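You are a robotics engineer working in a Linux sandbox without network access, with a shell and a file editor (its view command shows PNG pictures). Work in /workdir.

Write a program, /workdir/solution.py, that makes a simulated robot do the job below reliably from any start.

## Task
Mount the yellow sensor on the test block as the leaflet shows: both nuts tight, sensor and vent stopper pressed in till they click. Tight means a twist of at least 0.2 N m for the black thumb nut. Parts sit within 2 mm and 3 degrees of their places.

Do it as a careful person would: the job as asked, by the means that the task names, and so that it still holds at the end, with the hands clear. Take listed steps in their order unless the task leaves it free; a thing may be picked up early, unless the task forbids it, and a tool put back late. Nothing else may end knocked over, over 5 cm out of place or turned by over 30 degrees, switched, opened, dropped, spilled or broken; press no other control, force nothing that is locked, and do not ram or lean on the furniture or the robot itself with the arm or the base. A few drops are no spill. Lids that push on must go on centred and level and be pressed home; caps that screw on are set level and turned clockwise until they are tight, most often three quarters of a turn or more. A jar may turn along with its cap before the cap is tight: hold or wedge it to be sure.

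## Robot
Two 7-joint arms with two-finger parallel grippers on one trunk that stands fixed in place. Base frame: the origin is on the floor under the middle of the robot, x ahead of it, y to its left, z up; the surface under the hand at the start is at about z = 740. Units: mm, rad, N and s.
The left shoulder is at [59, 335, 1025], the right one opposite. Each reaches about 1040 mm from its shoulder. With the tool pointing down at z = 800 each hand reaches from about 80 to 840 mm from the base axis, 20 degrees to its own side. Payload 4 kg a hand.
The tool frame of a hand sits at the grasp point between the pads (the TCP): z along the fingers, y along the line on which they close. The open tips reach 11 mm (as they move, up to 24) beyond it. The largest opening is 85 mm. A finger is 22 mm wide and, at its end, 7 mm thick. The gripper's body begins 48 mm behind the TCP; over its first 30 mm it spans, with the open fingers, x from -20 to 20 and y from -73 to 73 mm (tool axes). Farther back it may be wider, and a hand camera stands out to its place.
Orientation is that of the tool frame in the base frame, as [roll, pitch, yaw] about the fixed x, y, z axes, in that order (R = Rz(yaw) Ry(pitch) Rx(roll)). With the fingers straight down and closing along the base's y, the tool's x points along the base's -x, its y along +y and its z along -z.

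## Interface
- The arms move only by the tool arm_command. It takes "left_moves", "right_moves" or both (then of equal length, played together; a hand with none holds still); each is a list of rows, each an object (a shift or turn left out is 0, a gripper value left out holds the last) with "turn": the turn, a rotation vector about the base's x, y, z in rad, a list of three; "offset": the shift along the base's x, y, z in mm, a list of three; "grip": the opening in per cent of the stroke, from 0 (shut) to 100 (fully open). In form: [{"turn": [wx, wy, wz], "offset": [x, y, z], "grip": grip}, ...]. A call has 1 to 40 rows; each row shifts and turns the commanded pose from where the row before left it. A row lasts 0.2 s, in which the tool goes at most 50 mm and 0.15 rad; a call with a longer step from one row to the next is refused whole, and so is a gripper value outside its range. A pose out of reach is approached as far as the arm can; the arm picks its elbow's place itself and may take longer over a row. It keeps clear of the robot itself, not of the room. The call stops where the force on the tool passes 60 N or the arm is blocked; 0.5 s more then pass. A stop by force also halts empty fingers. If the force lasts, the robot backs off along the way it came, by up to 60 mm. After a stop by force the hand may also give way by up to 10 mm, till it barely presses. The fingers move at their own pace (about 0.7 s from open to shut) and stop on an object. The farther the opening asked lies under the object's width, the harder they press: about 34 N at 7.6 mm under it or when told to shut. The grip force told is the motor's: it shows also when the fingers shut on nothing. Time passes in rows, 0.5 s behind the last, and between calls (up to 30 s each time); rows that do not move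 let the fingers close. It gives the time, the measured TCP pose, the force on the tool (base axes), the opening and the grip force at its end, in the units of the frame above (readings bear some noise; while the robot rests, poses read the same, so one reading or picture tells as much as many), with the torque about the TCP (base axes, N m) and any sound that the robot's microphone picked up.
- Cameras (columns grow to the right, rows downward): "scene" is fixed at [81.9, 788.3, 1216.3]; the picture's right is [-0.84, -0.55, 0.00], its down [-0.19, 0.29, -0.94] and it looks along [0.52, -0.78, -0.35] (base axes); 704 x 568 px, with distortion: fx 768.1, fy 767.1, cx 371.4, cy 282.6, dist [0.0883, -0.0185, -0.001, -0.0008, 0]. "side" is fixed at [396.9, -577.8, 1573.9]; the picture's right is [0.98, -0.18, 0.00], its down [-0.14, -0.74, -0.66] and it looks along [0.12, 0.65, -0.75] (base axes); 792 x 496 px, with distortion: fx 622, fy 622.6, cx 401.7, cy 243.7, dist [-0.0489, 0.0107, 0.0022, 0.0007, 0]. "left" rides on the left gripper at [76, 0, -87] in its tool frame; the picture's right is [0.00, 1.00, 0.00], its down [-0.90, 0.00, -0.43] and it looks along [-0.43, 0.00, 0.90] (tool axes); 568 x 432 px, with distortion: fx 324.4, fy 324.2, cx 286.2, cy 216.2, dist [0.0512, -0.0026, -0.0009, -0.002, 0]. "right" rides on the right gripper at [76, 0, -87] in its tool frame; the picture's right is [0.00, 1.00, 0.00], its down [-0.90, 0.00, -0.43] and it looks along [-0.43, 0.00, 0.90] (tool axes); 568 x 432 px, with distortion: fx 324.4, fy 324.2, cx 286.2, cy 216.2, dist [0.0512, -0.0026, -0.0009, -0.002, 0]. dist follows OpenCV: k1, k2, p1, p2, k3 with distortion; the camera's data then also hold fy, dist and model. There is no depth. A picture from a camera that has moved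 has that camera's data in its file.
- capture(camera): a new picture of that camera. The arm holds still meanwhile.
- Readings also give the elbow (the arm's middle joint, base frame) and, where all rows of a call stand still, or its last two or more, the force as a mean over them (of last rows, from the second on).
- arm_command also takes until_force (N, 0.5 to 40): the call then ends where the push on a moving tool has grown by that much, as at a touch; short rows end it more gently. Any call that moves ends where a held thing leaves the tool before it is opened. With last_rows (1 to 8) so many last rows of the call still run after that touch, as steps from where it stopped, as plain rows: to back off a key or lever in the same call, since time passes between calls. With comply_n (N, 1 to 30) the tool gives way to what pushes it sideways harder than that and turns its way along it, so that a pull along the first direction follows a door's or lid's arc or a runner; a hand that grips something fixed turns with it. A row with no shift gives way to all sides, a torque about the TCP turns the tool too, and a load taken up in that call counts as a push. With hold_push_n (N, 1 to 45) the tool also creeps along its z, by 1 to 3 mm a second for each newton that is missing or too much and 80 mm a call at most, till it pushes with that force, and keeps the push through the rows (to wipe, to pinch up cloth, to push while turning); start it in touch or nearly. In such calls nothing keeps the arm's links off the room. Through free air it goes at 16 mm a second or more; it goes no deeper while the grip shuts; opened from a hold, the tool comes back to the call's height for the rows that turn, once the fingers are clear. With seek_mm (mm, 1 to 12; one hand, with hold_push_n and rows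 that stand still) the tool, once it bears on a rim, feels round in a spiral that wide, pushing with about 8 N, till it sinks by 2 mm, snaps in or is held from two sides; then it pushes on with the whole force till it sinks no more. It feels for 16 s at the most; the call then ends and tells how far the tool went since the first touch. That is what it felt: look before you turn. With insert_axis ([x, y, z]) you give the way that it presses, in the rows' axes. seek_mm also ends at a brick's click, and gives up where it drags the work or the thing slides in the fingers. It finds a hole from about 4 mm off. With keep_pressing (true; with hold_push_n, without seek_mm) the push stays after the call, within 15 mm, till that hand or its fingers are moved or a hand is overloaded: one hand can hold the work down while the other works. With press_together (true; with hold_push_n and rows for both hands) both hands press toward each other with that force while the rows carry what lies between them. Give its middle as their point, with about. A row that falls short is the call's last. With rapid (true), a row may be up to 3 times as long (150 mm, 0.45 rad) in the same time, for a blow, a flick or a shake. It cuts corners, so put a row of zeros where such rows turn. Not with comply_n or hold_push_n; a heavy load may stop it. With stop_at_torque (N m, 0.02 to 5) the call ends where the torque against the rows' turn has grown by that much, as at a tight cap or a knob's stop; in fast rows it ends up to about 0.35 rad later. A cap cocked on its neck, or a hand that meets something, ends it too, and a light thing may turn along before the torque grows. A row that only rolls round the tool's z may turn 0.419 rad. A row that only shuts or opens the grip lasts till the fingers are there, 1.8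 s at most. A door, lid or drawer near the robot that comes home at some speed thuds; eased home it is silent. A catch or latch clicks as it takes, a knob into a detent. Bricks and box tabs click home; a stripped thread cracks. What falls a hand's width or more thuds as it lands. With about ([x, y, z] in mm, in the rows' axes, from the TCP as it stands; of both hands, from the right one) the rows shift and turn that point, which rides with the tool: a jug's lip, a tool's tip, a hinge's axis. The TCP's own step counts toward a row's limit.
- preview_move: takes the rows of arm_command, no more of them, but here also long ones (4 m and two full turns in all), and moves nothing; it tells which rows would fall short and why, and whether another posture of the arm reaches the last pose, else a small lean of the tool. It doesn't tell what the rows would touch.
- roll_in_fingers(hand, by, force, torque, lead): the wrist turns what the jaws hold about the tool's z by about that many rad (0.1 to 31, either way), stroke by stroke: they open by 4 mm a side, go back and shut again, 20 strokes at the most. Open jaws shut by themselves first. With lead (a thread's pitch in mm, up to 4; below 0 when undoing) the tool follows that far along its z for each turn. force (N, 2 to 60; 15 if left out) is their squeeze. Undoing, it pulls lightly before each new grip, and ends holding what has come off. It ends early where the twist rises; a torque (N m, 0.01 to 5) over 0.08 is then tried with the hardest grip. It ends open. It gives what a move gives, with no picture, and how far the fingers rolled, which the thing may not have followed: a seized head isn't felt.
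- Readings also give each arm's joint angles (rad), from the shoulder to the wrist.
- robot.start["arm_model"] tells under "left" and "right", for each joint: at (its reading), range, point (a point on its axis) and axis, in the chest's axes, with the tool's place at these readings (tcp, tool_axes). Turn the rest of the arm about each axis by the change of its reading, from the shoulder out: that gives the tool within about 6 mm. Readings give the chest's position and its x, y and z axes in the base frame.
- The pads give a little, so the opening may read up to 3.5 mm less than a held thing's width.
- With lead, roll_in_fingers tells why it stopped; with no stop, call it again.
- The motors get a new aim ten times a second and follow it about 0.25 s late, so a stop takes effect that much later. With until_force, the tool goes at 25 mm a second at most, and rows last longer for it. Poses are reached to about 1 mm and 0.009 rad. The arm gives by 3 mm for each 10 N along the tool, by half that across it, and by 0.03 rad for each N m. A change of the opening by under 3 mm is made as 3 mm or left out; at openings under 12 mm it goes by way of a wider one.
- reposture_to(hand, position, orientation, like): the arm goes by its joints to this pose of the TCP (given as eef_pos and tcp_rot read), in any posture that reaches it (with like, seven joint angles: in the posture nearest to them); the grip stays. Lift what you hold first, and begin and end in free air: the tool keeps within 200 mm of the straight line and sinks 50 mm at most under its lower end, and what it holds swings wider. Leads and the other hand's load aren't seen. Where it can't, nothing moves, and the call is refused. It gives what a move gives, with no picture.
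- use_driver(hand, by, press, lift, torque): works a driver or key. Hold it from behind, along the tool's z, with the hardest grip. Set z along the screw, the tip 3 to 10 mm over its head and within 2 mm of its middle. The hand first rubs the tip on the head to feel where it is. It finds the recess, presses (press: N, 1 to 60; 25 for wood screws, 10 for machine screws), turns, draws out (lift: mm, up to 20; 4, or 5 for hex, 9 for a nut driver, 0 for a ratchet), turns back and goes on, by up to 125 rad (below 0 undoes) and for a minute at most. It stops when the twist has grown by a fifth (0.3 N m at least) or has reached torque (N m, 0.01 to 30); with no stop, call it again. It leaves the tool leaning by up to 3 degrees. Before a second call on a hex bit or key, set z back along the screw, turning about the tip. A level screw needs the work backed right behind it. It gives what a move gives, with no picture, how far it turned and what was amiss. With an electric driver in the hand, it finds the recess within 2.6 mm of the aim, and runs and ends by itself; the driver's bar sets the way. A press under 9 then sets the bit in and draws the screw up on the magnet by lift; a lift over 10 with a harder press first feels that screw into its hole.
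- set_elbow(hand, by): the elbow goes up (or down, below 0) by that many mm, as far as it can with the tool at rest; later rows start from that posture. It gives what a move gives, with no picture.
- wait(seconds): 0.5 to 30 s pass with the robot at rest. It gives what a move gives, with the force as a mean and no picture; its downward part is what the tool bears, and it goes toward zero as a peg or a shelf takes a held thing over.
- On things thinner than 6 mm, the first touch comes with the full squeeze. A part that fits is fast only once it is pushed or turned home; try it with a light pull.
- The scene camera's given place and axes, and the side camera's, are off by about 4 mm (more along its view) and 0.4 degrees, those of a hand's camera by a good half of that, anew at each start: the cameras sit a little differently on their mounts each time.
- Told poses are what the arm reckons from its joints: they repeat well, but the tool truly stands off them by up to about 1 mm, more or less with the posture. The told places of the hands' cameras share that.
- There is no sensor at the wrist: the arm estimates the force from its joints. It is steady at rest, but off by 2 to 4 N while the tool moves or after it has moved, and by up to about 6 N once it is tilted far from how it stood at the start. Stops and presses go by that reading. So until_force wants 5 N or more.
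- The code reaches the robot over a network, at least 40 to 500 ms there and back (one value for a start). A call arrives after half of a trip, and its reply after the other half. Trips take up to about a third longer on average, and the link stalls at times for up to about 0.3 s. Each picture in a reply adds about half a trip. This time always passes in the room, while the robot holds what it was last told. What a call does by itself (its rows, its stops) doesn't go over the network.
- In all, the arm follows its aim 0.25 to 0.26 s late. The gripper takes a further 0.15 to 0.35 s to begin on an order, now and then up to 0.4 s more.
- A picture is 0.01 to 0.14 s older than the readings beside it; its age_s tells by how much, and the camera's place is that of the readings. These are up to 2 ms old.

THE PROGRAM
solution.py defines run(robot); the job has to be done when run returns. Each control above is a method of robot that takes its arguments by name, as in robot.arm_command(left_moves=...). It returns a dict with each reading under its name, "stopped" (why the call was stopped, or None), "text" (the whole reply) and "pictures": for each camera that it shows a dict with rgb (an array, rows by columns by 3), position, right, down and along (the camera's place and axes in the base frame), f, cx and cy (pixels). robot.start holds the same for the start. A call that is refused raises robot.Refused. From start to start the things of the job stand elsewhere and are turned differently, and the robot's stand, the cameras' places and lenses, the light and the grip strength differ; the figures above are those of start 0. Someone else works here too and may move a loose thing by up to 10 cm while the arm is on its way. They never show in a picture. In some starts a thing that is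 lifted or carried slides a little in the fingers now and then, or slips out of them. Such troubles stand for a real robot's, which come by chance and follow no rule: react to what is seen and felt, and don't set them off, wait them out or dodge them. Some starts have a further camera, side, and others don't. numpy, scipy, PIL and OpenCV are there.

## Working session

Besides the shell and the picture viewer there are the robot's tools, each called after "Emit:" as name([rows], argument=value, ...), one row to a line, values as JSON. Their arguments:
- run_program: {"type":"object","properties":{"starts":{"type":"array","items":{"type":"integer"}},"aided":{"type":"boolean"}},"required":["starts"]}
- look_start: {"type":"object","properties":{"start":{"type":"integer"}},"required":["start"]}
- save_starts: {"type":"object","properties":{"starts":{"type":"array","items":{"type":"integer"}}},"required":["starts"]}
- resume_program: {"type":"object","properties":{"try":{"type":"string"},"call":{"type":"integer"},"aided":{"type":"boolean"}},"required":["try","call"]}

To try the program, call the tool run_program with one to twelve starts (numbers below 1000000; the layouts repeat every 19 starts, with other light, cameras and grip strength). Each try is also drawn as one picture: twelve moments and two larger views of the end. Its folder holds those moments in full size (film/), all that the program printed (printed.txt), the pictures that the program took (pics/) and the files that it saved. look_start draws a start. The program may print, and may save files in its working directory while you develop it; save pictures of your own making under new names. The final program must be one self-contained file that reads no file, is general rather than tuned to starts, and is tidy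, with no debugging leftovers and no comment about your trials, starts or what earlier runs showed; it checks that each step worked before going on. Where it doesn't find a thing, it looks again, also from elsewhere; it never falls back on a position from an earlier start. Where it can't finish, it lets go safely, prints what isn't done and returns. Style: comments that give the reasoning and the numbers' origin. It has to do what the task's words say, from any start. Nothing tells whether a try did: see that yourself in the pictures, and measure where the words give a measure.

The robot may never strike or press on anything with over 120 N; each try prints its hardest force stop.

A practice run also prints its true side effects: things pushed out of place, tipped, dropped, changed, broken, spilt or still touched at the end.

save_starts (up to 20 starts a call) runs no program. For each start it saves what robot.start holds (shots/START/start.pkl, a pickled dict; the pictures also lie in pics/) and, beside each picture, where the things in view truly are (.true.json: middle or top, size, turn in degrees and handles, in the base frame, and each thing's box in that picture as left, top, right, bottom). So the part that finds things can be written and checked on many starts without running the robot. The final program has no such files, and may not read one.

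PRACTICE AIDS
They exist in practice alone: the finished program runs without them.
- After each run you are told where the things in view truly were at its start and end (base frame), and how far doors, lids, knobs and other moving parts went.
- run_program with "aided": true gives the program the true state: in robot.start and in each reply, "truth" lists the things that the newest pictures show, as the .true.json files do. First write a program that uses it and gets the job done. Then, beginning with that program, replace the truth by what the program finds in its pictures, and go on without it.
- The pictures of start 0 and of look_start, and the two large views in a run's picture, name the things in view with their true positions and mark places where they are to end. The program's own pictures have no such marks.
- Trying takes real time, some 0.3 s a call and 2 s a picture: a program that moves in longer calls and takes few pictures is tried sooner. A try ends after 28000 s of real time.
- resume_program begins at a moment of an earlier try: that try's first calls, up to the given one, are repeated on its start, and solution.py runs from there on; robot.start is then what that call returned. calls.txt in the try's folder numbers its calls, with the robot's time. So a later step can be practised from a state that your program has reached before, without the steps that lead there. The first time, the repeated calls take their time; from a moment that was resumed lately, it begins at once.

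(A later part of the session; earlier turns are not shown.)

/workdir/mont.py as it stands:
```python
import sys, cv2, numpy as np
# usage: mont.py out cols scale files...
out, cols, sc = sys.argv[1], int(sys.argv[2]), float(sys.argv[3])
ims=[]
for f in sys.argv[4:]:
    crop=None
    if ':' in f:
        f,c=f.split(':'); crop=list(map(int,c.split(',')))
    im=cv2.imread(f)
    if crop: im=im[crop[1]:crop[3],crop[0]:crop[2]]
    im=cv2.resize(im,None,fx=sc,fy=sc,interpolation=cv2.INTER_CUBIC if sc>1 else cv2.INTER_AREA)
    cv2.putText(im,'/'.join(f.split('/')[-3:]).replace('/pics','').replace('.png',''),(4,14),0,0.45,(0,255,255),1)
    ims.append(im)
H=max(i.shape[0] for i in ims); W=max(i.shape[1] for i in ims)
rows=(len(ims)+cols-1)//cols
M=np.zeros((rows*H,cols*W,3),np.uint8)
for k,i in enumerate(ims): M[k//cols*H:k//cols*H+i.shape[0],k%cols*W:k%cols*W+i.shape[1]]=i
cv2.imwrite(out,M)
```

```bash
cd /workdir; cat p2_vision.py
```

```text
# ---------------------------------------------------------------------------- pictures

def sample(image, pixels):
    pixels = pixels.astype(np.float32)
    return cv2.remap(image, pixels[..., 0], pixels[..., 1], cv2.INTER_LINEAR)


class View:
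    """One picture of a hand camera. Its pose is steadier than the arm's readings (0.15 mm
    against 0.6 mm), so the tool's pose at that moment is taken from it, too."""

    def __init__(self, picture, opening, mount_error):
        self.lens = [picture[key] for key in ('f', 'fy', 'cx', 'cy', 'dist')]
        axes = np.array([picture['right'], picture['down'], picture['along']]).T
        self.told = frame(turn(turn_of(axes)), picture['position'])
        self.tool = self.told @ inv(CAMERA_MOUNT)
        self.camera = self.told @ mount_error
        self.rgb = picture['rgb'].astype(np.float32)
        smooth = cv2.GaussianBlur(self.rgb, (0, 0), 0.7)
        self.slope = [cv2.Sobel(smooth, -1, dx, 1 - dx, scale=1 / 8) for dx in (1, 0)]
        self.clear = np.zeros(self.rgb.shape[:2], np.uint8)      # where no finger is in the way
        self.clear[4:-4, 4:-4] = 1
        for box in finger_boxes(opening):
            pixels = self.project(apply(self.tool, box_points(*box, 100)))
            hull = cv2.convexHull(np.clip(pixels, -2000, 2000).astype(np.int32))
            cv2.fillConvexPoly(self.clear, hull, 0)
        self.clear = cv2.erode(self.clear, np.ones((7, 7), np.uint8))
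        self.colours = self.classify()

    def project(self, points, camera=None):
        fx, fy, cx, cy, (k1, k2, p1, p2, _) = self.lens
        local = apply(inv(self.camera if camera is None else camera), points)
        depth = np.maximum(local[..., 2], 1)
        x, y = local[..., 0] / depth, local[..., 1] / depth
        r2 = np.minimum(x * x + y * y, 2)       # the lens model holds only inside the picture
        gain = 1 + k1 * r2 + k2 * r2 * r2
        xy, xx, yy = np.clip(x * y, -2, 2), np.minimum(x * x, 2), np.minimum(y * y, 2)
        return np.stack([fx * (x * gain + 2 * p1 * xy + p2 * (r2 + 2 * xx)) + cx,
                         fy * (y * gain + p1 * (r2 + 2 * yy) + 2 * p2 * xy) + cy], -1)

    def classify(self):
        """Colour classes from ratios of the channels, which shade and exposure leave alone.

        Greenness is about 0 on grey things, 0.06 to 0.25 on the table and over 0.33 on the
        stopper; warmth (red over blue, less the camera's cast) is over 1 on red and yellow.
        The nuts are darker than the table; the block is lighter even in the shade.
        """
        log = np.log(cv2.GaussianBlur(self.rgb, (0, 0), 1.0) + 4)
        green = log[..., 1] - (log[..., 0] + log[..., 2]) / 2
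        warm = log[..., 0] - log[..., 2]
        table = (green > 0.06) & (green < 0.3) & (np.abs(warm) < 0.5)
        light = log.mean(2)
        if table.any():
            warm, light = warm - np.median(warm[table]), light - np.median(light[table])
        grey = (green <= 0.06) & (warm < 0.6)
        return {'table': table, 'grey': grey, 'black': grey & (light < 0.1),
                'red': (warm > 0.6) & (green < 0), 'yellow': (warm > 0.6) & (green > 0.1),
                'green': (green >= 0.3) & (warm < 0.4)}

    def shows(self, points):
        return sample(self.clear, self.project(points).reshape(1, -1, 2))[0] > 0

    def shows_colour(self, thing):
        """Whether a fair share of the thing has its colour: even the sensor is over a third yellow.
        Bare steel can't be told so, as it may mirror the table."""
        cloud = thing.cloud[self.shows(thing.cloud)]
        return thing.shape.colour == 'grey' or len(cloud) == 0 \
            or sample(self.colours[thing.shape.colour].astype(np.float32), self.project(cloud)[None]).mean() > 0.2

    def cover(self, things):
        """The pixels that these things take up."""
        covered = np.zeros(self.clear.shape, np.uint8)
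        for thing in things:
            columns, rows = np.round(self.project(thing.cloud)).astype(int).T
            inside = (columns >= 0) & (columns < covered.shape[1]) & (rows >= 0) & (rows < covered.shape[0])
            dots = np.zeros_like(covered)
            dots[rows[inside], columns[inside]] = 1
            size = 2 * int(3 * self.lens[0] / norm(thing.middle - self.camera[:3, 3]) + 1) + 1
            covered |= cv2.dilate(dots, np.ones((size, size), np.uint8))
        return covered > 0

    def outline(self, wires, pose, camera=None):
        """The places and tangents, in the base frame, of the edges that these wires show."""
        points, tangents = apply(pose, wires[:, :3]), wires[:, 3:6] @ pose[:3, :3].T
        eye = (self.camera if camera is None else camera)[:3, 3]
        return points + wires[:, 6:] * unit(np.cross(tangents, eye - points)), tangents

    def visible_wires(self, thing, others=()):
        """The thing's wires that neither it, the other things nor the fingers hide."""
        wires = thing.shape.wires
        if thing.shape.solid is None:
            return wires
        points, _ = self.outline(wires, thing.pose)
        steps = np.r_[np.arange(1, 15, 1.0), np.arange(15, 90, 2.5)][:, None]
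        rays = points[:, None] + unit(self.camera[:3, 3] - points)[:, None] * steps
        seen = self.shows(points) & (thing.distance(rays).min(1) > -0.25)
        for other in others:
            seen &= other.distance(rays).min(1) > 1
        return wires[seen]

    def normals(self, wires, pose):
        points, tangents = self.outline(wires, pose)
        pixels = self.project(points)
        along = unit(self.project(points + 0.1 * tangents) - pixels)
        return pixels, along, along[:, ::-1] * [-1, 1]

    def edges(self):
        """For 8 directions, how much like an edge (0 to 255) it looks within a pixel of each place."""
        slopes = [norm(self.slope[0] * np.float32(np.cos(a)) + self.slope[1] * np.float32(np.sin(a)), axis=2)
                  for a in np.arange(8) * np.pi / 8]
        return np.array([cv2.dilate((255 * slope / (slope + 8)).astype(np.uint8), None) for slope in slopes])

    def evidence(self, thing, spans, shares, others):
        """What `edges` says of each visible wire point (rows), shifted by shares of spans (columns)."""
        wires = self.visible_wires(thing, others)
        points, _ = self.outline(wires, thing.pose)
        pixels, _, normal = self.normals(wires, thing.pose)
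        rates = np.stack([self.project(points + span / 2) - self.project(points - span / 2) for span in spans], -1)
        places = ((pixels[..., None] + 0.5).astype(np.float32) + rates.astype(np.float32) @ shares.T).astype(np.int32)
        direction = np.round(np.arctan2(normal[:, 1:], normal[:, :1]) * 8 / np.pi).astype(np.int32) % 8
        _, height, width = self.edges.shape
        return self.edges.take((direction * height + places[:, 1].clip(0, height - 1)) * width
                               + places[:, 0].clip(0, width - 1))

    def find_edges(self, wires, pose, reach):
        """For each wire point the nearest strong edge across it: place, normal and weight."""
        pixels, along, normal = self.normals(wires, pose)
        offsets = np.arange(-reach, reach + 0.01, 0.25)
        across = pixels[:, None] + normal[:, None] * offsets[:, None]
        slope = sum(sample(self.slope[axis], across + k * along[:, None]) * normal[:, None, axis:axis + 1]
                    for axis in (0, 1) for k in (-1, 0, 1))
        slope = cv2.GaussianBlur(norm(slope, axis=2) / 5.2, (7, 1), 1.5)
        peaks = np.zeros(slope.shape)
        peaks[:, 1:-1] = (slope[:, 1:-1] >= slope[:, :-2]) & (slope[:, 1:-1] > slope[:, 2:])
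        merit = peaks * slope * np.exp(-0.5 * (offsets / (0.6 * reach)) ** 2)
        best = np.clip(merit.argmax(1), 1, len(offsets) - 2)
        a, b, c = (slope[np.arange(len(best)), best + k] for k in (-1, 0, 1))
        offset = offsets[best] + 0.25 * np.clip(0.5 * (a - c) / np.minimum(a - 2 * b + c, -1e-6), -1, 1)
        strength = b * (merit.max(1) > 0)       # grain alone gives about 0.5
        return pixels + normal * offset[:, None], normal, strength ** 2 / (strength ** 2 + 2.0 ** 2)


# ---------------------------------------------------------------------------- fitting

def solve(scene, spread, reaches):
    """Fit unknowns so that model edges fall on picture edges (robust Gauss-Newton).

    scene(x) lists (view, camera pose, thing, things that may hide it); spread is how far each
    unknown may be from 0; reaches are the search widths of the rounds, in pixels.
    Returns x and the support: the share of the visible edges that the pictures confirm.
    """
    spread = np.array(spread, float)
    z = np.zeros(len(spread))
    for reach in reaches:
        found = []
        for k, (view, camera, thing, others) in enumerate(scene(z * spread)):
            view.camera = camera
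            wires = view.visible_wires(thing, others)
            if len(wires) >= 8:
                found.append((k, wires, *view.find_edges(wires, thing.pose, reach)))
        if not found:
            return z * spread, 0.0

        def misses(trial):
            rows, gaps = scene(trial * spread), []
            for k, wires, pixels, normal, _ in found:
                view, camera, thing, _ = rows[k]
                points, _ = view.outline(wires, thing.pose, camera)
                gaps.append(((view.project(points, camera) - pixels) * normal).sum(1))
            return np.concatenate(gaps)

        trust = np.concatenate([row[4] for row in found])
        miss = misses(z)
        slopes = np.array([(misses(z + 1e-3 * e) - miss) / 1e-3 for e in np.eye(len(z))]).T
        step = np.zeros(len(z))
        for _ in range(8):
            weight = trust / (1 + ((miss + slopes @ step) / max(0.5, reach / 5)) ** 2)
            step = -np.linalg.solve(slopes.T @ (slopes * weight[:, None]) + np.eye(len(z)),
                                    slopes.T @ (weight * miss) + z)
        z = z + step
    return z * spread, float(np.mean(trust * np.exp(-0.5 * (misses(z) / 0.8) ** 2)))


def nudged(thing, x, axes=np.eye(3)):
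    """The thing shifted by x[:3] and turned about its middle by x[3:], along the given axes."""
    rotation = turn(axes @ x[3:6]) @ thing.pose[:3, :3]
    return Thing(thing.shape, frame(rotation, thing.middle + axes @ x[:3] - rotation @ thing.shape.middle))


def fit(views, thing, spread, axes=np.eye(3), others=(), reaches=(4, 3, 2, 2)):
    x, support = solve(lambda x: [(view, view.camera, nudged(thing, x, axes), others) for view in views],
                       spread, reaches)
    return Thing(thing.shape, nudged(thing, x, axes).pose, support)


def best_of(things):
    return max(things, key=lambda thing: thing.support)


def sweep(views, guesses, spans, others=()):
    """Slide each guess to and fro by the spans (vectors), in steps of two pixels, to where it
    matches best. Returns them with the best first."""
    middle = guesses[0].middle
    moves = [max(norm(view.project(middle + span) - view.project(middle)) for view in views) for span in spans]
    shares = np.array(list(itertools.product(*[np.linspace(-1, 1, 2 * int(min(move, 40) / 2) + 3) for move in moves])),
                      np.float32)
    ranked = []
    for guess in guesses:
        evidence = np.vstack([view.evidence(guess, spans, shares, others) for view in views])
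        merit = evidence.sum(0) / (255 * (len(evidence) + 10))  # a few points alone prove little
        ranked.append(Thing(guess.shape, shifted(guess.pose, shares[merit.argmax()] @ spans), merit.max()))
    return sorted(ranked, key=lambda thing: -thing.support)


# ---------------------------------------------------------------------------- finding things

# The stretch of bench that the arms can work on, as a map with 2 mm cells.
CELL = 2.0
MAP = np.stack(np.meshgrid(np.arange(260, 1040, CELL), np.arange(-620, 620, CELL), indexing='ij'), -1)
# True things get a support of 0.6 to 0.95; a model laid on something else stays under 0.5.
SURE = 0.55


def map_at(height):
    return np.dstack([MAP, np.broadcast_to(height, MAP.shape[:2])])


def cells_of(points):
    cells = np.clip(((points[..., :2] - MAP[0, 0]) / CELL).astype(int), 0, np.array(MAP.shape[:2]) - 1)
    return cells[..., 0], cells[..., 1]


def from_above(view, masks, height):
    """Masks of the picture drawn onto the map at that height (one for all cells, or one for each)."""
    pixels = view.project(map_at(height))
    return [sample(mask.astype(np.float32), pixels) for mask in masks]


def stencils(shape, yaw):
    """Weights that average over the shape's patch and over its halo."""
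    half = int((np.hypot(*shape.halo) if shape in HEIGHTS else shape.halo[1]) / CELL)
    x, y = np.mgrid[-half:half + 1, -half:half + 1] * CELL
    if shape in HEIGHTS:
        u, v = np.abs(x * np.cos(yaw) + y * np.sin(yaw)), np.abs(y * np.cos(yaw) - x * np.sin(yaw))
        masks = [(u < shape.patch[0]) & (v < shape.patch[1]),
                 np.abs(np.maximum(u - shape.halo[0], v - shape.halo[1]) + 4) < 4]
    else:
        masks = [(np.hypot(x, y) >= low) & (np.hypot(x, y) <= high) for low, high in (shape.patch, shape.halo)]
    return [(mask / mask.sum()).astype(np.float32) for mask in masks]


def spot(view, shape, table, known):
    """Places (x, y, yaw) where the shape's colour lies with bare table round it, best first."""
    open_to_view = (view.clear > 0) & ~view.cover(known)
    colour, bare, shown = from_above(
        view, (view.colours[shape.colour] & open_to_view, view.colours['table'] & open_to_view, open_to_view),
        shape.resting(np.zeros(2), 0, table).middle[2])
    yaws = np.arange(0, np.pi, np.pi / 16) if shape in HEIGHTS else [0.0]
    merits = []
    for yaw in yaws:
        patch, halo = stencils(shape, yaw)
        filled, patch_shown, free, halo_shown = (
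            cv2.filter2D(image, -1, kernel, borderType=cv2.BORDER_CONSTANT)
            for image, kernel in ((colour, patch), (shown, patch), (bare, halo), (shown, halo)))
        filled, free = filled / np.maximum(patch_shown, 0.8), free / np.maximum(halo_shown, 0.45)
        merits.append(np.where((filled > 0.55) & (free > 0.55), filled + free, 0))
    merit, places = np.max(merits, 0), []
    while merit.max() > 0 and len(places) < (2 if shape in HEIGHTS else 5):
        cell = np.unravel_index(merit.argmax(), merit.shape)
        gap = norm(MAP - MAP[cell], axis=-1)
        places.append((*MAP[(merit > merit[cell] - 0.02) & (gap < 15)].mean(0),
                       yaws[np.argmax([m[cell] for m in merits])]))
        merit[gap < max(shape.patch[1], 22)] = 0
    return places


def settle(views, guesses, span, others):
    """The best fit near any of the guesses, which keep their height and tilt. Most things look
    much the same end for end, so the best one is tried that way round, too."""
    def refined(guesses, span):
        return [fit(views, guess, [5, 5, 0.1, 0.001, 0.001, 0.2], others=others)
                for guess in sweep(views, guesses, span * np.eye(3)[:2])[:3]]

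    best = best_of(refined(guesses, span))
    if best.support > 0.3 and len(best.shape.yaws(best.way, 2)) > 1:
        if len(views) > 1: say('  flip', best.shape.name, round(best.support, 2), round(best_of(refined([nudged(best, np.r_[0, 0, 0, np.pi * UP])], 3)).support, 2))  #DEV
        best = best_of([best] + refined([nudged(best, np.r_[0, 0, 0, np.pi * UP])], 3))
    return best


def detect(view, shape, table, known):
    """All things of that shape that are laid out on the table in this picture, apart from known ones."""
    found = []
    for *place, yaw in spot(view, shape, table, known):
        yaws = yaw + np.radians(np.arange(-9, 10, 3)) if shape in HEIGHTS else shape.yaws(shape.ways[0], 36)
        guesses = [shape.resting(np.array(place), a, table) for a in yaws]
        if shape is BLOCK:                      # its foot plate is grey, too, and longer
            guesses = [Thing(shape, guess.pose @ frame(turn(end * UP), (0, along, 0)))
                       for guess in guesses for along in (0, 28, -28) for end in (0, np.pi)]
        if guesses[0].near(known + found, 6):
            continue
        best = settle([view], guesses, 14 if shape in HEIGHTS else 7, guesses[0].near(known + found, 60))
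        if best.support > SURE and not best.near(known + found, 6):
            found.append(best)
    return found


def steadied(thing):
    """The thing set exactly in its way of resting, if it is within 6 degrees of that.
    A round one is first spun about its axis till its y is level, as in all its ways."""
    if thing.shape is RING and thing.up[2] < 0:             # it is the same either way up
        thing = Thing(RING, thing.pose @ frame(DOWN, 10 * UP))
    if thing.shape.symmetric:
        thing = nudged(thing, [0, 0, 0, 0, 0, np.arctan2(-thing.up[1], -thing.up[0])], thing.pose[:3, :3])
    upward = thing.pose[:3, :3] @ thing.way.axes[2]
    return nudged(thing, np.r_[0, 0, 0, np.cross(upward, UP)]) if angle_between(upward, UP) < 0.1 else thing


def recognise(views, shape, point, table, fixed, loose):
    """A thing that lies anyhow within 15 mm of the point, from two close pictures, or None.

    It may rest in one of its ways or lean on something. The best guesses near each way are
    improved by trial, lest a look-alike (the thing upside down, say) crowd out the true pose.
    """
    things = [thing for thing in fixed if thing.distance(point) < 60]
    chance = np.random.default_rng(0)
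    turns = [turn(yaw * UP) @ way.axes for way in shape.ways for yaw in shape.yaws(way, 24)]
    turns += list(Rotation.from_quat(chance.normal(size=(80 if shape.symmetric else 240, 4))).as_matrix())
    ranked = sweep(views, [steadied(Thing(shape, frame(axes, point - axes @ shape.middle))) for axes in turns],
                   15 * np.eye(3))

    def refined(guesses):
        return [fit(views, guess, [2, 2, 2, 0.1, 0.1, 0.1], others=things) for guess in guesses]

    fits = []
    for way in shape.ways:
        pool = [guess for guess in ranked if guess.way is way][:4]
        for scatter in (0.25, 0.15, 0.08):
            turned = [nudged(guess, np.r_[0, 0, 0, chance.normal(0, scatter, 3)]) for guess in pool for _ in range(6)]
            pool = sweep(views, pool + turned, 4 * np.eye(3), things)[:4]
        best = best_of(refined(pool + [guess for guess in ranked if guess.up @ way.axes[2] > 0.999][:2]))
        fits += [best] + refined([nudged(best, [0, 0, z, 0, 0, 0]) for z in (-4, -2, 2, 4)])
    # It has its colour, it neither sinks into the table or a fixed thing, nor does it float.
    fits = [thing for thing in fits if thing.support > 0.5 and all(view.shows_colour(thing) for view in views)
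            and thing.bottom > table - 2.5
            and all(np.mean(other.distance(thing.cloud) < -1) < 0.03 for other in things)
            and min([thing.bottom - table] + [other.distance(thing.cloud).min() for other in things + loose]) < 7]
    if not fits:
        return None
    # The pose that explains the most edges wins; a wrong one gets a support of about 0.4 for nothing.
    best = max(fits, key=lambda thing: (thing.support - 0.4)
               * sum(len(view.visible_wires(thing, things)) for view in views))
    return Thing(shape, steadied(best).pose, best.support)


def changes(view, before, shape, block, known):
    """Points at which the shape's colour has turned up, other than on known things, since an
    earlier picture from the same pose. The arm repeats a pose to within two pixels."""
    new, old = (np.log(cv2.GaussianBlur(picture.rgb, (0, 0), 1.0) + 4) for picture in (view, before))
    new -= np.median(new - old)
    near = np.ones((5, 5), np.uint8)
    differs = np.maximum(new - cv2.dilate(old, near), cv2.erode(old, near) - new).max(2) > 0.15
    alike = [thing for thing in known
             if thing.shape is shape or (shape.colour in ('grey', 'black') and thing.shape is not CLAMP)]
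    fresh = (differs | before.colours['table']) & view.colours[shape.colour] & (view.clear > 0) & ~view.cover(alike)
    # A part's middle is about 10 over the table; on the block it may also lie on other parts.
    heights = np.where(block.distance(map_at(block.middle[2] - 16)) < 0, block.middle[2] + 16, block.bottom + 10)
    patches = cv2.morphologyEx((from_above(view, [fresh], heights)[0] > 0.5).astype(np.uint8),
                               cv2.MORPH_CLOSE, np.ones((3, 3), np.uint8))
    count, labels = cv2.connectedComponents(patches)
    # The smallest part, the stopper, shows about 200 mm2 of its colour.
    return [map_at(heights)[labels == k].mean(0) for k in range(1, count) if (labels == k).sum() * CELL ** 2 > 80]
```

```bash
cd /workdir; cat p3_hand.py; cat p1_model.py
```

```text
# ---------------------------------------------------------------------------- the arms

def tool_pose(at, yaw, lean=(0, 0, 0)):
    """The fingers turned from DOWN by yaw, then leant by a level rotation vector."""
    return frame(turn(lean) @ turn(yaw * UP) @ DOWN, at)


def yaw_and_lean(pose):
    lean = unit(np.cross(-UP, pose[:3, 2])) * angle_between(-UP, pose[:3, 2])
    upright = turn(-lean) @ pose[:3, :3] @ DOWN.T
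    return np.arctan2(upright[1, 0], upright[0, 0]), lean


def percent(opening):
    return float(np.clip(100 * opening / FULL_OPENING, 0, 100))


class Dropped(Exception):
    """The held thing has slipped out of the fingers."""


class Hand:
    """One arm with its gripper and camera."""

    def __init__(self, robot, side):
        self.robot, self.side = robot, side
        self.sign = 1 if side == 'left' else -1
        model = robot.start['arm_model'][side]
        shoulder, elbow, wrist = np.array(model['point'])[[1, 3, 5]]
        self.shoulder = shoulder + robot.start['chest position']
        self.links = norm(elbow - shoulder), norm(wrist - elbow), norm(model['tcp'] - wrist)
        self.roll_sign = -np.sign(np.array(model['tool_axes'])[2] @ model['axis'][6])
        self.mount_error = np.eye(4)            # of its camera, until calibrated
        self.bias = np.zeros(3)                 # of its readings against the poses of its pictures
        self.block = None                       # the block as this arm's pictures place it
        self.held = None                        # a Thing with its pose in the tool frame
        self.heard_click = False
        self.barred = []                        # places of the wrist that it could not get to
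        self.note(robot.start)

    def note(self, reply, aim=None):
        """Take in the readings. Rows add to the commanded pose, from which the arm stands off
        by up to 0.7 mm, anew after each move; so the commanded pose is tracked, not the arm's."""
        self.pose = frame(Rotation.from_euler('xyz', reply[self.side + '_tcp_rot']).as_matrix(),
                          reply[self.side + '_eef_pos'] - self.bias)
        self.opening = reply[self.side + '_width']
        self.squeeze = reply[self.side + '_grasp_force']
        self.force = np.array(reply[self.side + '_contact_force'])
        self.joints = reply[self.side + '_joint angles']
        self.heard_click |= 'snap' in str(reply.get('heard'))
        self.aim = self.pose
        if aim is not None:
            miss, twist = (self.pose - aim)[:3, 3], turn_of(self.pose @ inv(aim))
            if norm(miss) < 2.5 and norm(twist) < 0.02:
                self.aim = frame(turn(0.25 * twist) @ aim[:3, :3], aim[:3, 3] + 0.25 * miss)
        return reply

    def wrist(self, pose):
        return pose[:3, 3] - self.links[2] * pose[:3, 2]

    def posture(self, pose):
        """For the elbow up: how far the wrist is from the shoulder, its bend and its roll."""
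        upper, fore, _ = self.links
        span = self.wrist(pose) - self.shoulder
        stretch, way = norm(span), unit(span)
        along = (upper ** 2 - fore ** 2 + stretch ** 2) / (2 * stretch)
        elbow = along * way + np.sqrt(max(upper ** 2 - along ** 2, 0)) * unit(UP - way * way[2])
        x, y, z = unit(span - elbow) @ pose[:3, :3]
        return stretch, np.arccos(z), self.roll_sign * np.arctan2(y, x)

    def strain(self, pose):
        """0 for an easy pose; 1 and more where the arm is stretched or folded, the wrist straight
        or bent to its stop, or the wrist is by the trunk."""
        stretch, bend, _ = self.posture(pose)
        straight, wrist = sum(self.links[:2]), self.wrist(pose)
        return max((stretch - straight + 50) / 41, (430 - stretch) / 80, (0.6 - bend) / 0.3, (bend - 1.7) / 0.25,
                   (320 - wrist[0]) / 100, any(norm(wrist - place) < 50 for place in self.barred))

    def path(self, start, goal, step, roll):
        """Poses from start to goal, at most step mm apart. The hand turns the way round that
        keeps the last joint, now at roll, between its stops. Returns the joint's new angle, too."""
        (yaw0, lean0), (yaw1, lean1) = yaw_and_lean(start), yaw_and_lean(goal)
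        ways = []
        for spin in wrap(yaw1 - yaw0) + np.array([0, 2 * np.pi, -2 * np.pi]):
            count = int(max(norm((goal - start)[:3, 3]) / step, (abs(spin) + norm(lean1 - lean0)) / 0.14)) + 1
            poses = [tool_pose((start + share * (goal - start))[:3, 3], yaw0 + share * spin,
                               lean0 + share * (lean1 - lean0)) for share in np.linspace(0, 1, count + 1)]
            rolls = np.unwrap([roll] + [self.posture(pose)[2] for pose in poses])
            ways.append((abs(rolls[-1]) + 0.08 * abs(spin), poses[1:], rolls[-1]))
        return min(ways, key=lambda way: way[0])[1:]

    def through(self, goals, step):
        poses, roll = [self.aim], self.joints[6]
        for goal in goals:
            leg, roll = self.path(poses[-1], goal, step, roll)
            poses += leg
        return poses[1:]

    def rows(self, poses):
        return [{'offset': (b - a)[:3, 3].tolist(), 'turn': turn_of(b @ inv(a)).tolist()}
                for a, b in zip([self.aim] + poses, poses)]

    def can_follow(self, poses):
        """Ask the robot whether the arm would get through these poses, or 40 of them."""
        rows = self.rows(poses[::-1 - len(poses) // 40][::-1])
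        return self.side + ' hand would fall short' not in self.robot.preview_move(**{self.side + '_moves': rows})

    def command(self, rows, aim=None, **options):
        reply = self.note(self.robot.arm_command(**{self.side + '_moves': rows}, **options), aim)
        # Holding, the fingers press with 16 N or more; they tell 0 once the thing is gone.
        if self.held and ('left the tool' in (reply['stopped'] or '') or self.squeeze < 6):
            raise Dropped
        return reply

    def move(self, *goals, step=35, grip=None, **options):
        """Straight to each goal in turn. Tells whether it got to the last one."""
        poses = self.through(goals, step)
        while poses:
            poses[:1] = self.through(poses[:1], step)           # the arm may have lagged
            some, poses = poses[:40], poses[40:]
            rows = self.rows(some)
            if grip is not None:
                rows[0]['grip'] = percent(grip)
            if self.command(rows, some[-1], **options)['stopped'] or norm((self.pose - some[-1])[:3, 3]) > 30:
                self.aim = self.pose
                return False
        if 2.5 < norm((self.pose - goals[-1])[:3, 3]) < 10:     # after a long way it may need to settle
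            self.command([{}])
            rest = self.through(goals[-1:], step)[:40]
            self.command(self.rows(rest), rest[-1], **options)
        return norm((self.pose - goals[-1])[:3, 3]) < 3 and norm(turn_of(self.pose @ inv(goals[-1]))) < 0.03

    def lower(self, goal, step=2):
        """Straight down to the goal or to the first touch: 8 N is twice the error of the force
        reading, and less than a push fit needs. Tells by how much it is over the goal."""
        if not self.move(goal, step=step, until_force=8):
            self.aim = shifted(goal, (self.pose - goal)[2, 3] * UP)     # the commanded pose stays on its line
        return (self.pose - goal)[2, 3]

    def rise(self, height, step=10):
        self.move(shifted(self.aim, height * UP), step=step)

    def reposture(self, goal):
        """By the joints to the goal, into the posture that this program reckons with: shoulder
        forward, elbow up. From other postures, straight moves run into the joints' stops."""
        try:
            self.note(self.robot.reposture_to(
                hand=self.side, position=goal[:3, 3].tolist(),
                orientation=Rotation.from_matrix(goal[:3, :3]).as_euler('xyz').tolist(),
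                like=[0, 0.3, 0, 1.5, 0, 1.3, float(self.posture(goal)[2])]), goal)
        except self.robot.Refused:
            self.move(goal)

    def grip(self, opening):
        return self.command([{'grip': percent(opening)}], self.aim)

    def look(self):
        """A new picture. The readings stand off its pose by up to 1 mm, much the same from one
        picture to the next; that is taken off them from now on."""
        view = View(self.robot.capture(camera=self.side)['pictures'][self.side], self.opening, self.mount_error)
        change = 0.7 * np.clip((self.pose - view.tool)[:3, 3], -1.5, 1.5)
        self.bias, self.pose, self.aim = self.bias + change, shifted(self.pose, -change), shifted(self.aim, -change)
        return view
"""Mount the yellow sensor on the test block, in the order of the leaflet.

Centring ring, adapter flange, two claw clamps, two thumb nuts, sensor, vent stopper.
Everything is found in the hand cameras' pictures: colour proposes a thing, then the edges of
its model are fitted to the picture. Units are mm, rad and N; poses are 4 x 4 matrices.
"""
import collections
import contextlib
import functools
import itertools

import cv2
import numpy as np
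from scipy.spatial.transform import Rotation

# ---------------------------------------------------------------------------- geometry

TABLE = 740.0                                   # from the robot's description
UP = np.array([0.0, 0.0, 1.0])
DOWN = np.diag([-1.0, 1.0, -1.0])               # tool axes with the fingers straight down
inv = np.linalg.inv
norm = np.linalg.norm


def turn(vector):
    return Rotation.from_rotvec(vector).as_matrix()


def turn_of(matrix):
    return Rotation.from_matrix(matrix[:3, :3]).as_rotvec()


def frame(axes=np.eye(3), at=(0, 0, 0)):
    pose = np.eye(4)
    pose[:3, :3], pose[:3, 3] = axes, at
    return pose


def shifted(pose, by):
    return frame(pose[:3, :3], pose[:3, 3] + by)


def apply(pose, points):
    return np.asarray(points) @ pose[:3, :3].T + pose[:3, 3]


def unit(vectors):
    return vectors / np.maximum(norm(vectors, axis=-1, keepdims=True), 1e-9)


def angle_between(a, b):
    return float(np.arccos(np.clip(unit(a) @ unit(b), -1, 1)))


def wrap(angle):
    return (angle + np.pi) % (2 * np.pi) - np.pi


# A wire is a table of points with a tangent and a radius each. With radius 0 it is a sharp
# edge; otherwise it is the core of a round bar, whose outline depends on the point of view.

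def arc(radius, z, centre=(0, 0), span=(0, 2 * np.pi), bar=0.0, count=40):
    a = span[0] + (span[1] - span[0]) * (np.arange(count) + 0.5) / count
    return np.c_[centre[0] + radius * np.cos(a), centre[1] + radius * np.sin(a), 0 * a + z,
                 -np.sin(a), np.cos(a), 0 * a, 0 * a + bar]


def line(a, b, count, bar=0.0):
    a, b = np.array(a, float), np.array(b, float)
    steps = (np.arange(count)[:, None] + 0.5) / count
    return np.c_[a + steps * (b - a), np.tile(unit(b - a), (count, 1)), np.full(count, bar)]


def rod(radius, z0, z1, count, centre=(0, 0)):
    return np.vstack([line((*centre, z0), (*centre, z1), count, s * radius) for s in (1, -1)])


def rectangle(hx, hy, corner):
    """The straight parts of a rounded rectangle at z = 0, a point every 5 mm."""
    x, y = hx - corner, hy - corner
    return np.vstack([line((s * hx, -y, 0), (s * hx, y, 0), int(y / 2.5)) for s in (1, -1)]
                     + [line((-x, s * hy, 0), (x, s * hy, 0), int(x / 2.5)) for s in (1, -1)])


# A solid is a function that gives the distance of points from it (negative inside).

def outside(a, b):
    """The distance from the corner where a and b, the distances beyond two faces, are both 0."""
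    return np.hypot(np.maximum(a, 0), np.maximum(b, 0)) + np.minimum(np.maximum(a, b), 0)


def cylinder(radius, z0, z1, centre=(0, 0)):
    return lambda p: outside(np.hypot(p[..., 0] - centre[0], p[..., 1] - centre[1]) - radius,
                             np.abs(p[..., 2] - (z0 + z1) / 2) - (z1 - z0) / 2)


def cuboid(low, high, corner=0.0):
    """A box whose upright edges are rounded by that radius."""
    def distance(points):
        x, y, z = np.moveaxis(np.abs(points - np.add(low, high) / 2) - np.subtract(high, low) / 2, -1, 0)
        return outside(outside(x + corner, y + corner) - corner, z)
    return distance


def union(*solids):
    return lambda p: np.minimum.reduce([solid(p) for solid in solids])


def without(solid, hollow):
    return lambda p: np.maximum(solid(p), -hollow(p))


# ---------------------------------------------------------------------------- the things

Way = collections.namedtuple('Way', 'axes handlings')


class Shape:
    """A kind of thing. All sizes were measured by fitting these models to close pictures.

    wires, solid  its edges and its body, in its own frame
    colour        the colour class (see View.classify) of the patch by which it is spotted
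    middle        the middle of that patch, which is also the pivot of its pose
    patch, halo   half sizes (or radii from..to) of the patch and of the bare table round it
    ways          how it can rest: its roll and pitch in degrees, and how often it then has to be
                  picked up and put down to get it the first way, in which the parts are laid out
    symmetric     turning it about its z changes nothing
    """

    def __init__(self, name, wires, solid, colour=None, middle=(0, 0, 0), patch=None, halo=None,
                 ways=((0, 0, 0),), symmetric=True):
        self.name, self.wires, self.solid = name, np.vstack(wires), solid
        self.colour, self.middle, self.patch, self.halo = colour, np.array(middle, float), patch, halo
        self.ways = [Way(turn(np.radians([roll, pitch, 0])), handlings) for roll, pitch, handlings in ways]
        self.symmetric, self.lying = symmetric, ways[0][1] == 90

    def cloud(self):
        """Points just under its surface, 3 mm apart."""
        low, high = self.wires[:, :3].min(0) - 42, self.wires[:, :3].max(0) + 42
        grid = np.mgrid[low[0]:high[0]:3, low[1]:high[1]:3, low[2]:high[2]:3].reshape(3, -1).T
        return grid[np.abs(self.solid(grid) + 1.4) < 1.6]

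    def depth(self, up):
        """How far it reaches under its origin when that direction of its own frame is up."""
        bars = np.abs(self.wires[:, 6]) * norm(np.cross(self.wires[:, 3:6], up), axis=1)
        return HEIGHTS.get(self) or (bars - self.wires[:, :3] @ up).max()

    def yaws(self, way, count):
        """So many yaws round the circle, or just one if they all look alike."""
        return np.arange(1 if self.symmetric and abs(way.axes[2, 2]) > 0.99 else count) * 2 * np.pi / count

    def resting(self, xy, yaw, level, way=None):
        """The thing at rest on that level, with its middle over xy."""
        axes = turn(yaw * UP) @ (way or self.ways[0]).axes
        origin = xy[:2] - (axes @ self.middle)[:2]
        return Thing(self, frame(axes, [*origin, level + self.depth(axes[2])]))


class Thing:
    def __init__(self, shape, pose, support=1.0):
        self.shape, self.pose, self.support = shape, pose, support

    @property
    def middle(self):
        return apply(self.pose, self.shape.middle)

    @property
    def cloud(self):
        return apply(self.pose, self.shape.cloud)

    @property
    def up(self):
        """The direction, in its own frame, that points up."""
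        return self.pose[2, :3]

    @property
    def bottom(self):
        return self.pose[2, 3] - self.shape.depth(self.up)

    @property
    def way(self):
        """The way of resting that it comes nearest to."""
        return max(self.shape.ways, key=lambda way: way.axes[2] @ self.up)

    def distance(self, points):
        return self.shape.solid(apply(inv(self.pose), points))

    def near(self, things, gap):
        """Those of the other things that come within about that gap of its middle."""
        return [thing for thing in things if thing is not self and thing.distance(self.middle) < gap]


# The block's frame lies in the middle of its top face, with y from the vent to the port.
PORT, VENT, STUDS = (0, 15), (0, -77), ((0, 57), (0, -27))
BLOCK = Shape(
    'test block',
    [rectangle(42, 105, 7), arc(21, 0, PORT), arc(5.2, 0, VENT, count=20)]
    + [rod(3, 3, 26, 8, stud) for stud in STUDS]
    + [arc(3, 29.2, stud, count=10) for stud in STUDS],
    union(without(cuboid((-42, -105, -34), (42, 105, 0)),
                  union(cylinder(20.5, -6, 9, PORT), cylinder(4.5, -14, 9, VENT))),
          cuboid((-52, -130, -34), (52, 130, -26)),                                   # foot plate
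          cuboid((42, -9, -34), (72, 9, -6)), cuboid((70, -17, -34), (82, 17, 0)),    # pipe, cap
          *[cylinder(3, 0, 29.2, stud) for stud in STUDS]),
    'grey', patch=(38, 100), halo=(75, 155), symmetric=False)
STAND = Shape(
    'sensor stand', [rectangle(25, 55, 1), arc(7, 0, (0, 28), count=20), arc(5, 0, (0, -32), count=16)],
    cuboid((-25, -55, -22), (25, 55, 0)),
    'grey', patch=(21, 51), halo=(40, 70), symmetric=False)
HEIGHTS = {BLOCK: 34.0, STAND: 22.0}            # their wires follow the top face only
# Ring, flange, clamp and nut have their origin at the foot, under the middle of their hole.
RING = Shape(
    'centring ring',
    [arc(22.25, 5, bar=s * 2.85, count=60) for s in (1, -1)]
    + [arc(radius, z) for radius, z in ((17.35, 0), (17.35, 10), (19.9, 0.8), (19.9, 9.2))],
    union(lambda p: np.hypot(np.hypot(p[..., 0], p[..., 1]) - 22.25, p[..., 2] - 5) - 2.75,
          without(cylinder(19.4, 0.8, 9.2), cylinder(17.8, -9, 19))),
    'grey', (0, 0, 7), (18, 24), (29, 35))
FLANGE = Shape(
    'adapter flange',
    [arc(27.5, 6, count=70), arc(27.5, 0, count=50), arc(20.3, 0),
     arc(11.1, 30, count=30), arc(7.3, 30, count=20), rod(11.6, 13, 28, 6)],
    without(union(cylinder(27.4, 0, 6), cylinder(11.1, 5, 29.8)), cylinder(6.5, 12, 39)),
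    'grey', (0, 0, 6), (13, 25), (33, 39),
    ((0, 0, 0), (0, 35, 0.5), (0, 124, 1), (0, 180, 2)))    # let go at 35 degrees, it rights itself
CLAMP = Shape(                                  # x points to its hollow end, which faces the flange
    'claw clamp',
    [wire for z in (0, 18.2) for wire in (line((-11, -10.5, z), (-11, 10.5, z), 12), arc(3.45, z, count=18))]
    + [arc(radius, z, (42.55, 0), (np.pi - half, np.pi + half), count=12)
       for radius, z, half in ((22, 18.2, 0.35), (22, 10.5, 0.35), (28.45, 0, 0.5))]
    + [wire for s in (1, -1) for wire in (
        *[line((-6.5, s * 15, z), (18, s * 15, z), 12) for z in (0, 18.2)],
        *[arc(4.2, z, (-6.8, s * 10.8), (s * np.pi / 2, s * np.pi), count=3) for z in (0, 18.2)],
        *[arc(4.2, z, (18.7, s * 10.8), (0, s * 1.5), count=4) for z in (10.5, 18.2)],
        rod(4.2, 1, 17, 8, (-6.8, s * 10.8)), rod(4.2, 11.5, 17, 3, (18.7, s * 10.8)),
        line((18.3, s * 15, 1), (18.3, s * 15, 9.5), 5))],
    without(cuboid((-11, -15, 0), (22.9, 15, 18.2), 4.2),
            union(cylinder(22, -9, 29, (42.55, 0)), cylinder(28.45, -9, 10.5, (42.55, 0)))),
    'red', (5, 0, 12), (0, 12), (28, 34),
    ((0, 0, 0), (0, -90, 1), (0, 65, 1), (0, 180, 2), (90, 0, 2), (-90, 0, 2)), symmetric=False)
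NUT = Shape(
    'thumb nut',
    [arc(12.6, 15.9), arc(3.3, 15.9, count=16), arc(12.6, 5.1, count=32), rod(13.1, 6, 15, 5),
     arc(6.9, 0, count=24), arc(3.7, 0, count=14), rod(6.9, 1, 4, 2)],
    union(cylinder(12.5, 5.3, 15.8), cylinder(6.8, 0, 6)),
    'black', (0, 0, 12), (0, 10), (19, 25), ((0, 0, 0), (0, 42, 1), (0, 90, 1), (0, 180, 2)))
# Sensor and stopper have their origin at the shoulder; the stem points along -z.
SENSOR = Shape(
    'yellow sensor',
    [rod(16.05, 2, 53, 18), arc(15.9, 0), arc(16.2, 15.85), arc(16.2, 42.05), arc(15.2, 55.55),
     rod(6, -12, -1, 6), arc(5, -16, count=14), rod(6.3, 57, 63, 3), arc(6.3, 63.8, count=14)],
    union(cylinder(15.9, 0, 54.6), cylinder(5, -16, 0), cylinder(6.3, 0, 63.7)),
    'yellow', (0, 0, 29), (0, 10), (26, 44), ((0, 90, 0), (0, 0, 1)))
STOPPER = Shape(
    'vent stopper',
    [rod(9, 1, 13, 10), arc(9, 0, count=30), arc(8, 15.9, count=30), rod(3.95, -9, -1, 7),
     arc(3, -12.1, count=14)],
    union(cylinder(8.9, 0, 14.7), cylinder(3.2, -11.8, 0)),
    'green', (0, 0, 8), (0, 6), (17, 23), ((0, 90, 0), (0, 0, 1), (0, 180, 1)))

# ---------------------------------------------------------------------------- the gripper

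# The hand camera in the tool frame, as the pictures' own data give it.
CAMERA_MOUNT = frame([[0, -0.9028, -0.4301], [1, 0, 0], [0, -0.4301, 0.9028]], [75.7, 0, -87.7])
FULL_OPENING = 85.0


def tip_length(opening):
    """How far the tips reach beyond the TCP before they bear: 10.2 when open (their give of
    about 0.8 taken off), and more as they swing forward on their 57 mm links."""
    return 10.2 + np.sqrt(57.15 ** 2 - (opening / 2 - 5.2) ** 2) - 43.3


def finger_boxes(opening):
    """Pad, its backing and the links of both fingers, as (low, high) corners in the tool frame."""
    y, tip = opening / 2, tip_length(opening)
    boxes = [((-11, y, tip - 38), (11, y + 7, tip)), ((-10, y + 7, tip - 44), (10, y + 14, tip - 6)),
             ((-16, y, tip - 60), (16, y + 34, tip - 41)), ((-20, y, tip - 90), (20, 75, tip - 55))]
    return boxes + [((x0, -y1, z0), (x1, -y0, z1)) for (x0, y0, z0), (x1, y1, z1) in boxes]


# Palm, camera, the box opposite to it, the wrist's own camera housing, and the wrist.
HAND_BOXES = [((-20, -40, -100), (20, 40, -47)), ((60, -16, -118), (100, 16, -81)),
              ((-56, -20, -122), (-30, 20, -82)), ((30, -50, -175), (82, 50, -135)),
              ((-42, -42, -310), (42, 42, -100))]


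def box_points(low, high, spacing):
    """Points on the faces of a box."""
    axes = [np.linspace(a, b, int(np.ceil((b - a) / spacing)) + 1) for a, b in zip(low, high)]
    points = np.stack(np.meshgrid(*axes, indexing='ij'), -1).reshape(-1, 3)
    return points[(np.isclose(points, low) | np.isclose(points, high)).any(1)]


def finger_points(opening):
    return np.vstack([box_points(*box, 7 if k % 4 < 2 else 14)
                      for k, box in enumerate(finger_boxes(opening))])


HAND_POINTS = np.vstack([box_points(*box, 25) for box in HAND_BOXES])
# The edges of the open pads in the hand's own picture (the mean over many camera mounts).
OPEN_PADS = Shape(
    'open pads',
    [line(a * np.array([1, s, 1]), b * np.array([1, s, 1]), count) for s in (1, -1) for a, b, count in (
        ((11, 44.5, 7), (11, 48, 7), 8), ((8, 42.35, 9.8), (-7, 42.35, 9.8), 10),
        ((-11, 42.65, 7), (-11, 42.65, -20), 12), ((11, 49.15, 5), (11, 49.2, -25), 12),
        ((11, 44.1, 5), (11, 44.1, -25), 12), ((11, 44.6, -27), (11, 48.3, -27), 8))],
    None)
```

```bash
cd /workdir; P=runs/060_start103/pics; python3 mont.py v/m.png 3 0.85 $P/433_left.png $P/436_left.png $P/446_left.png $P/453_left.png $P/456_left.png $P/459_left.png $P/462_left.png $P/465_left.png $P/517_left.png; cat build.py; cat replay.py
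```

```text
# usage: build.py [final] | [job=FILE] [replay=RUN:CALL]
import sys
a=dict(x.split('=') if '=' in x else (x,1) for x in sys.argv[1:])
parts=['p1_model.py','p2_vision.py','p3_hand.py']+a.get('job','p4_bench.py,p5_job.py').split(',')
s=''.join(open(p).read() for p in parts)
if 'final' in a:
    s=''.join(l for l in s.splitlines(True) if not l.rstrip().endswith('#DEV'))
else:
    r,n=(a['replay'].split(':') if 'replay' in a else (None,0))
    s+=f"\nREPLAY={repr('/workdir/runs/'+r+'/log.pkl') if r else None}; UPTO={n}\n"+open('dev.py').read()
open(a.get('out','solution.py'),'w').write(s)
import sys,pickle,types,os
def program(parts='p4_bench.py,p5_job.py'):
    src=''.join(open('/workdir/'+p).read() for p in ['p1_model.py','p2_vision.py','p3_hand.py']+parts.split(','))+'\nREPLAY=None;UPTO=0\n'+open('/workdir/dev.py').read()
    g={'__name__':'prog'}; exec(compile(src,'prog','exec'),g); return g
class Dummy:
    class Refused(Exception): pass
def replay(g,run,upto=None):
    L=pickle.load(open(f'/workdir/runs/{run}/log.pkl','rb'))
    g['cv2'].setNumThreads(1)
    if not any(l[0]=='preview_move' for l in L): g['Hand'].can_follow=lambda s,p:True
    g['REC']=g['_Rec'](Dummy(),L,upto or len(L)); g['say']=g.get('mysay',lambda *a:None)
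    try: g['_run'](g['REC'])
    except (AttributeError,IndexError,AssertionError) as e:
        if g['REC'].n<(upto or len(L)): print('replay ended',run,g['REC'].n,repr(e))
```

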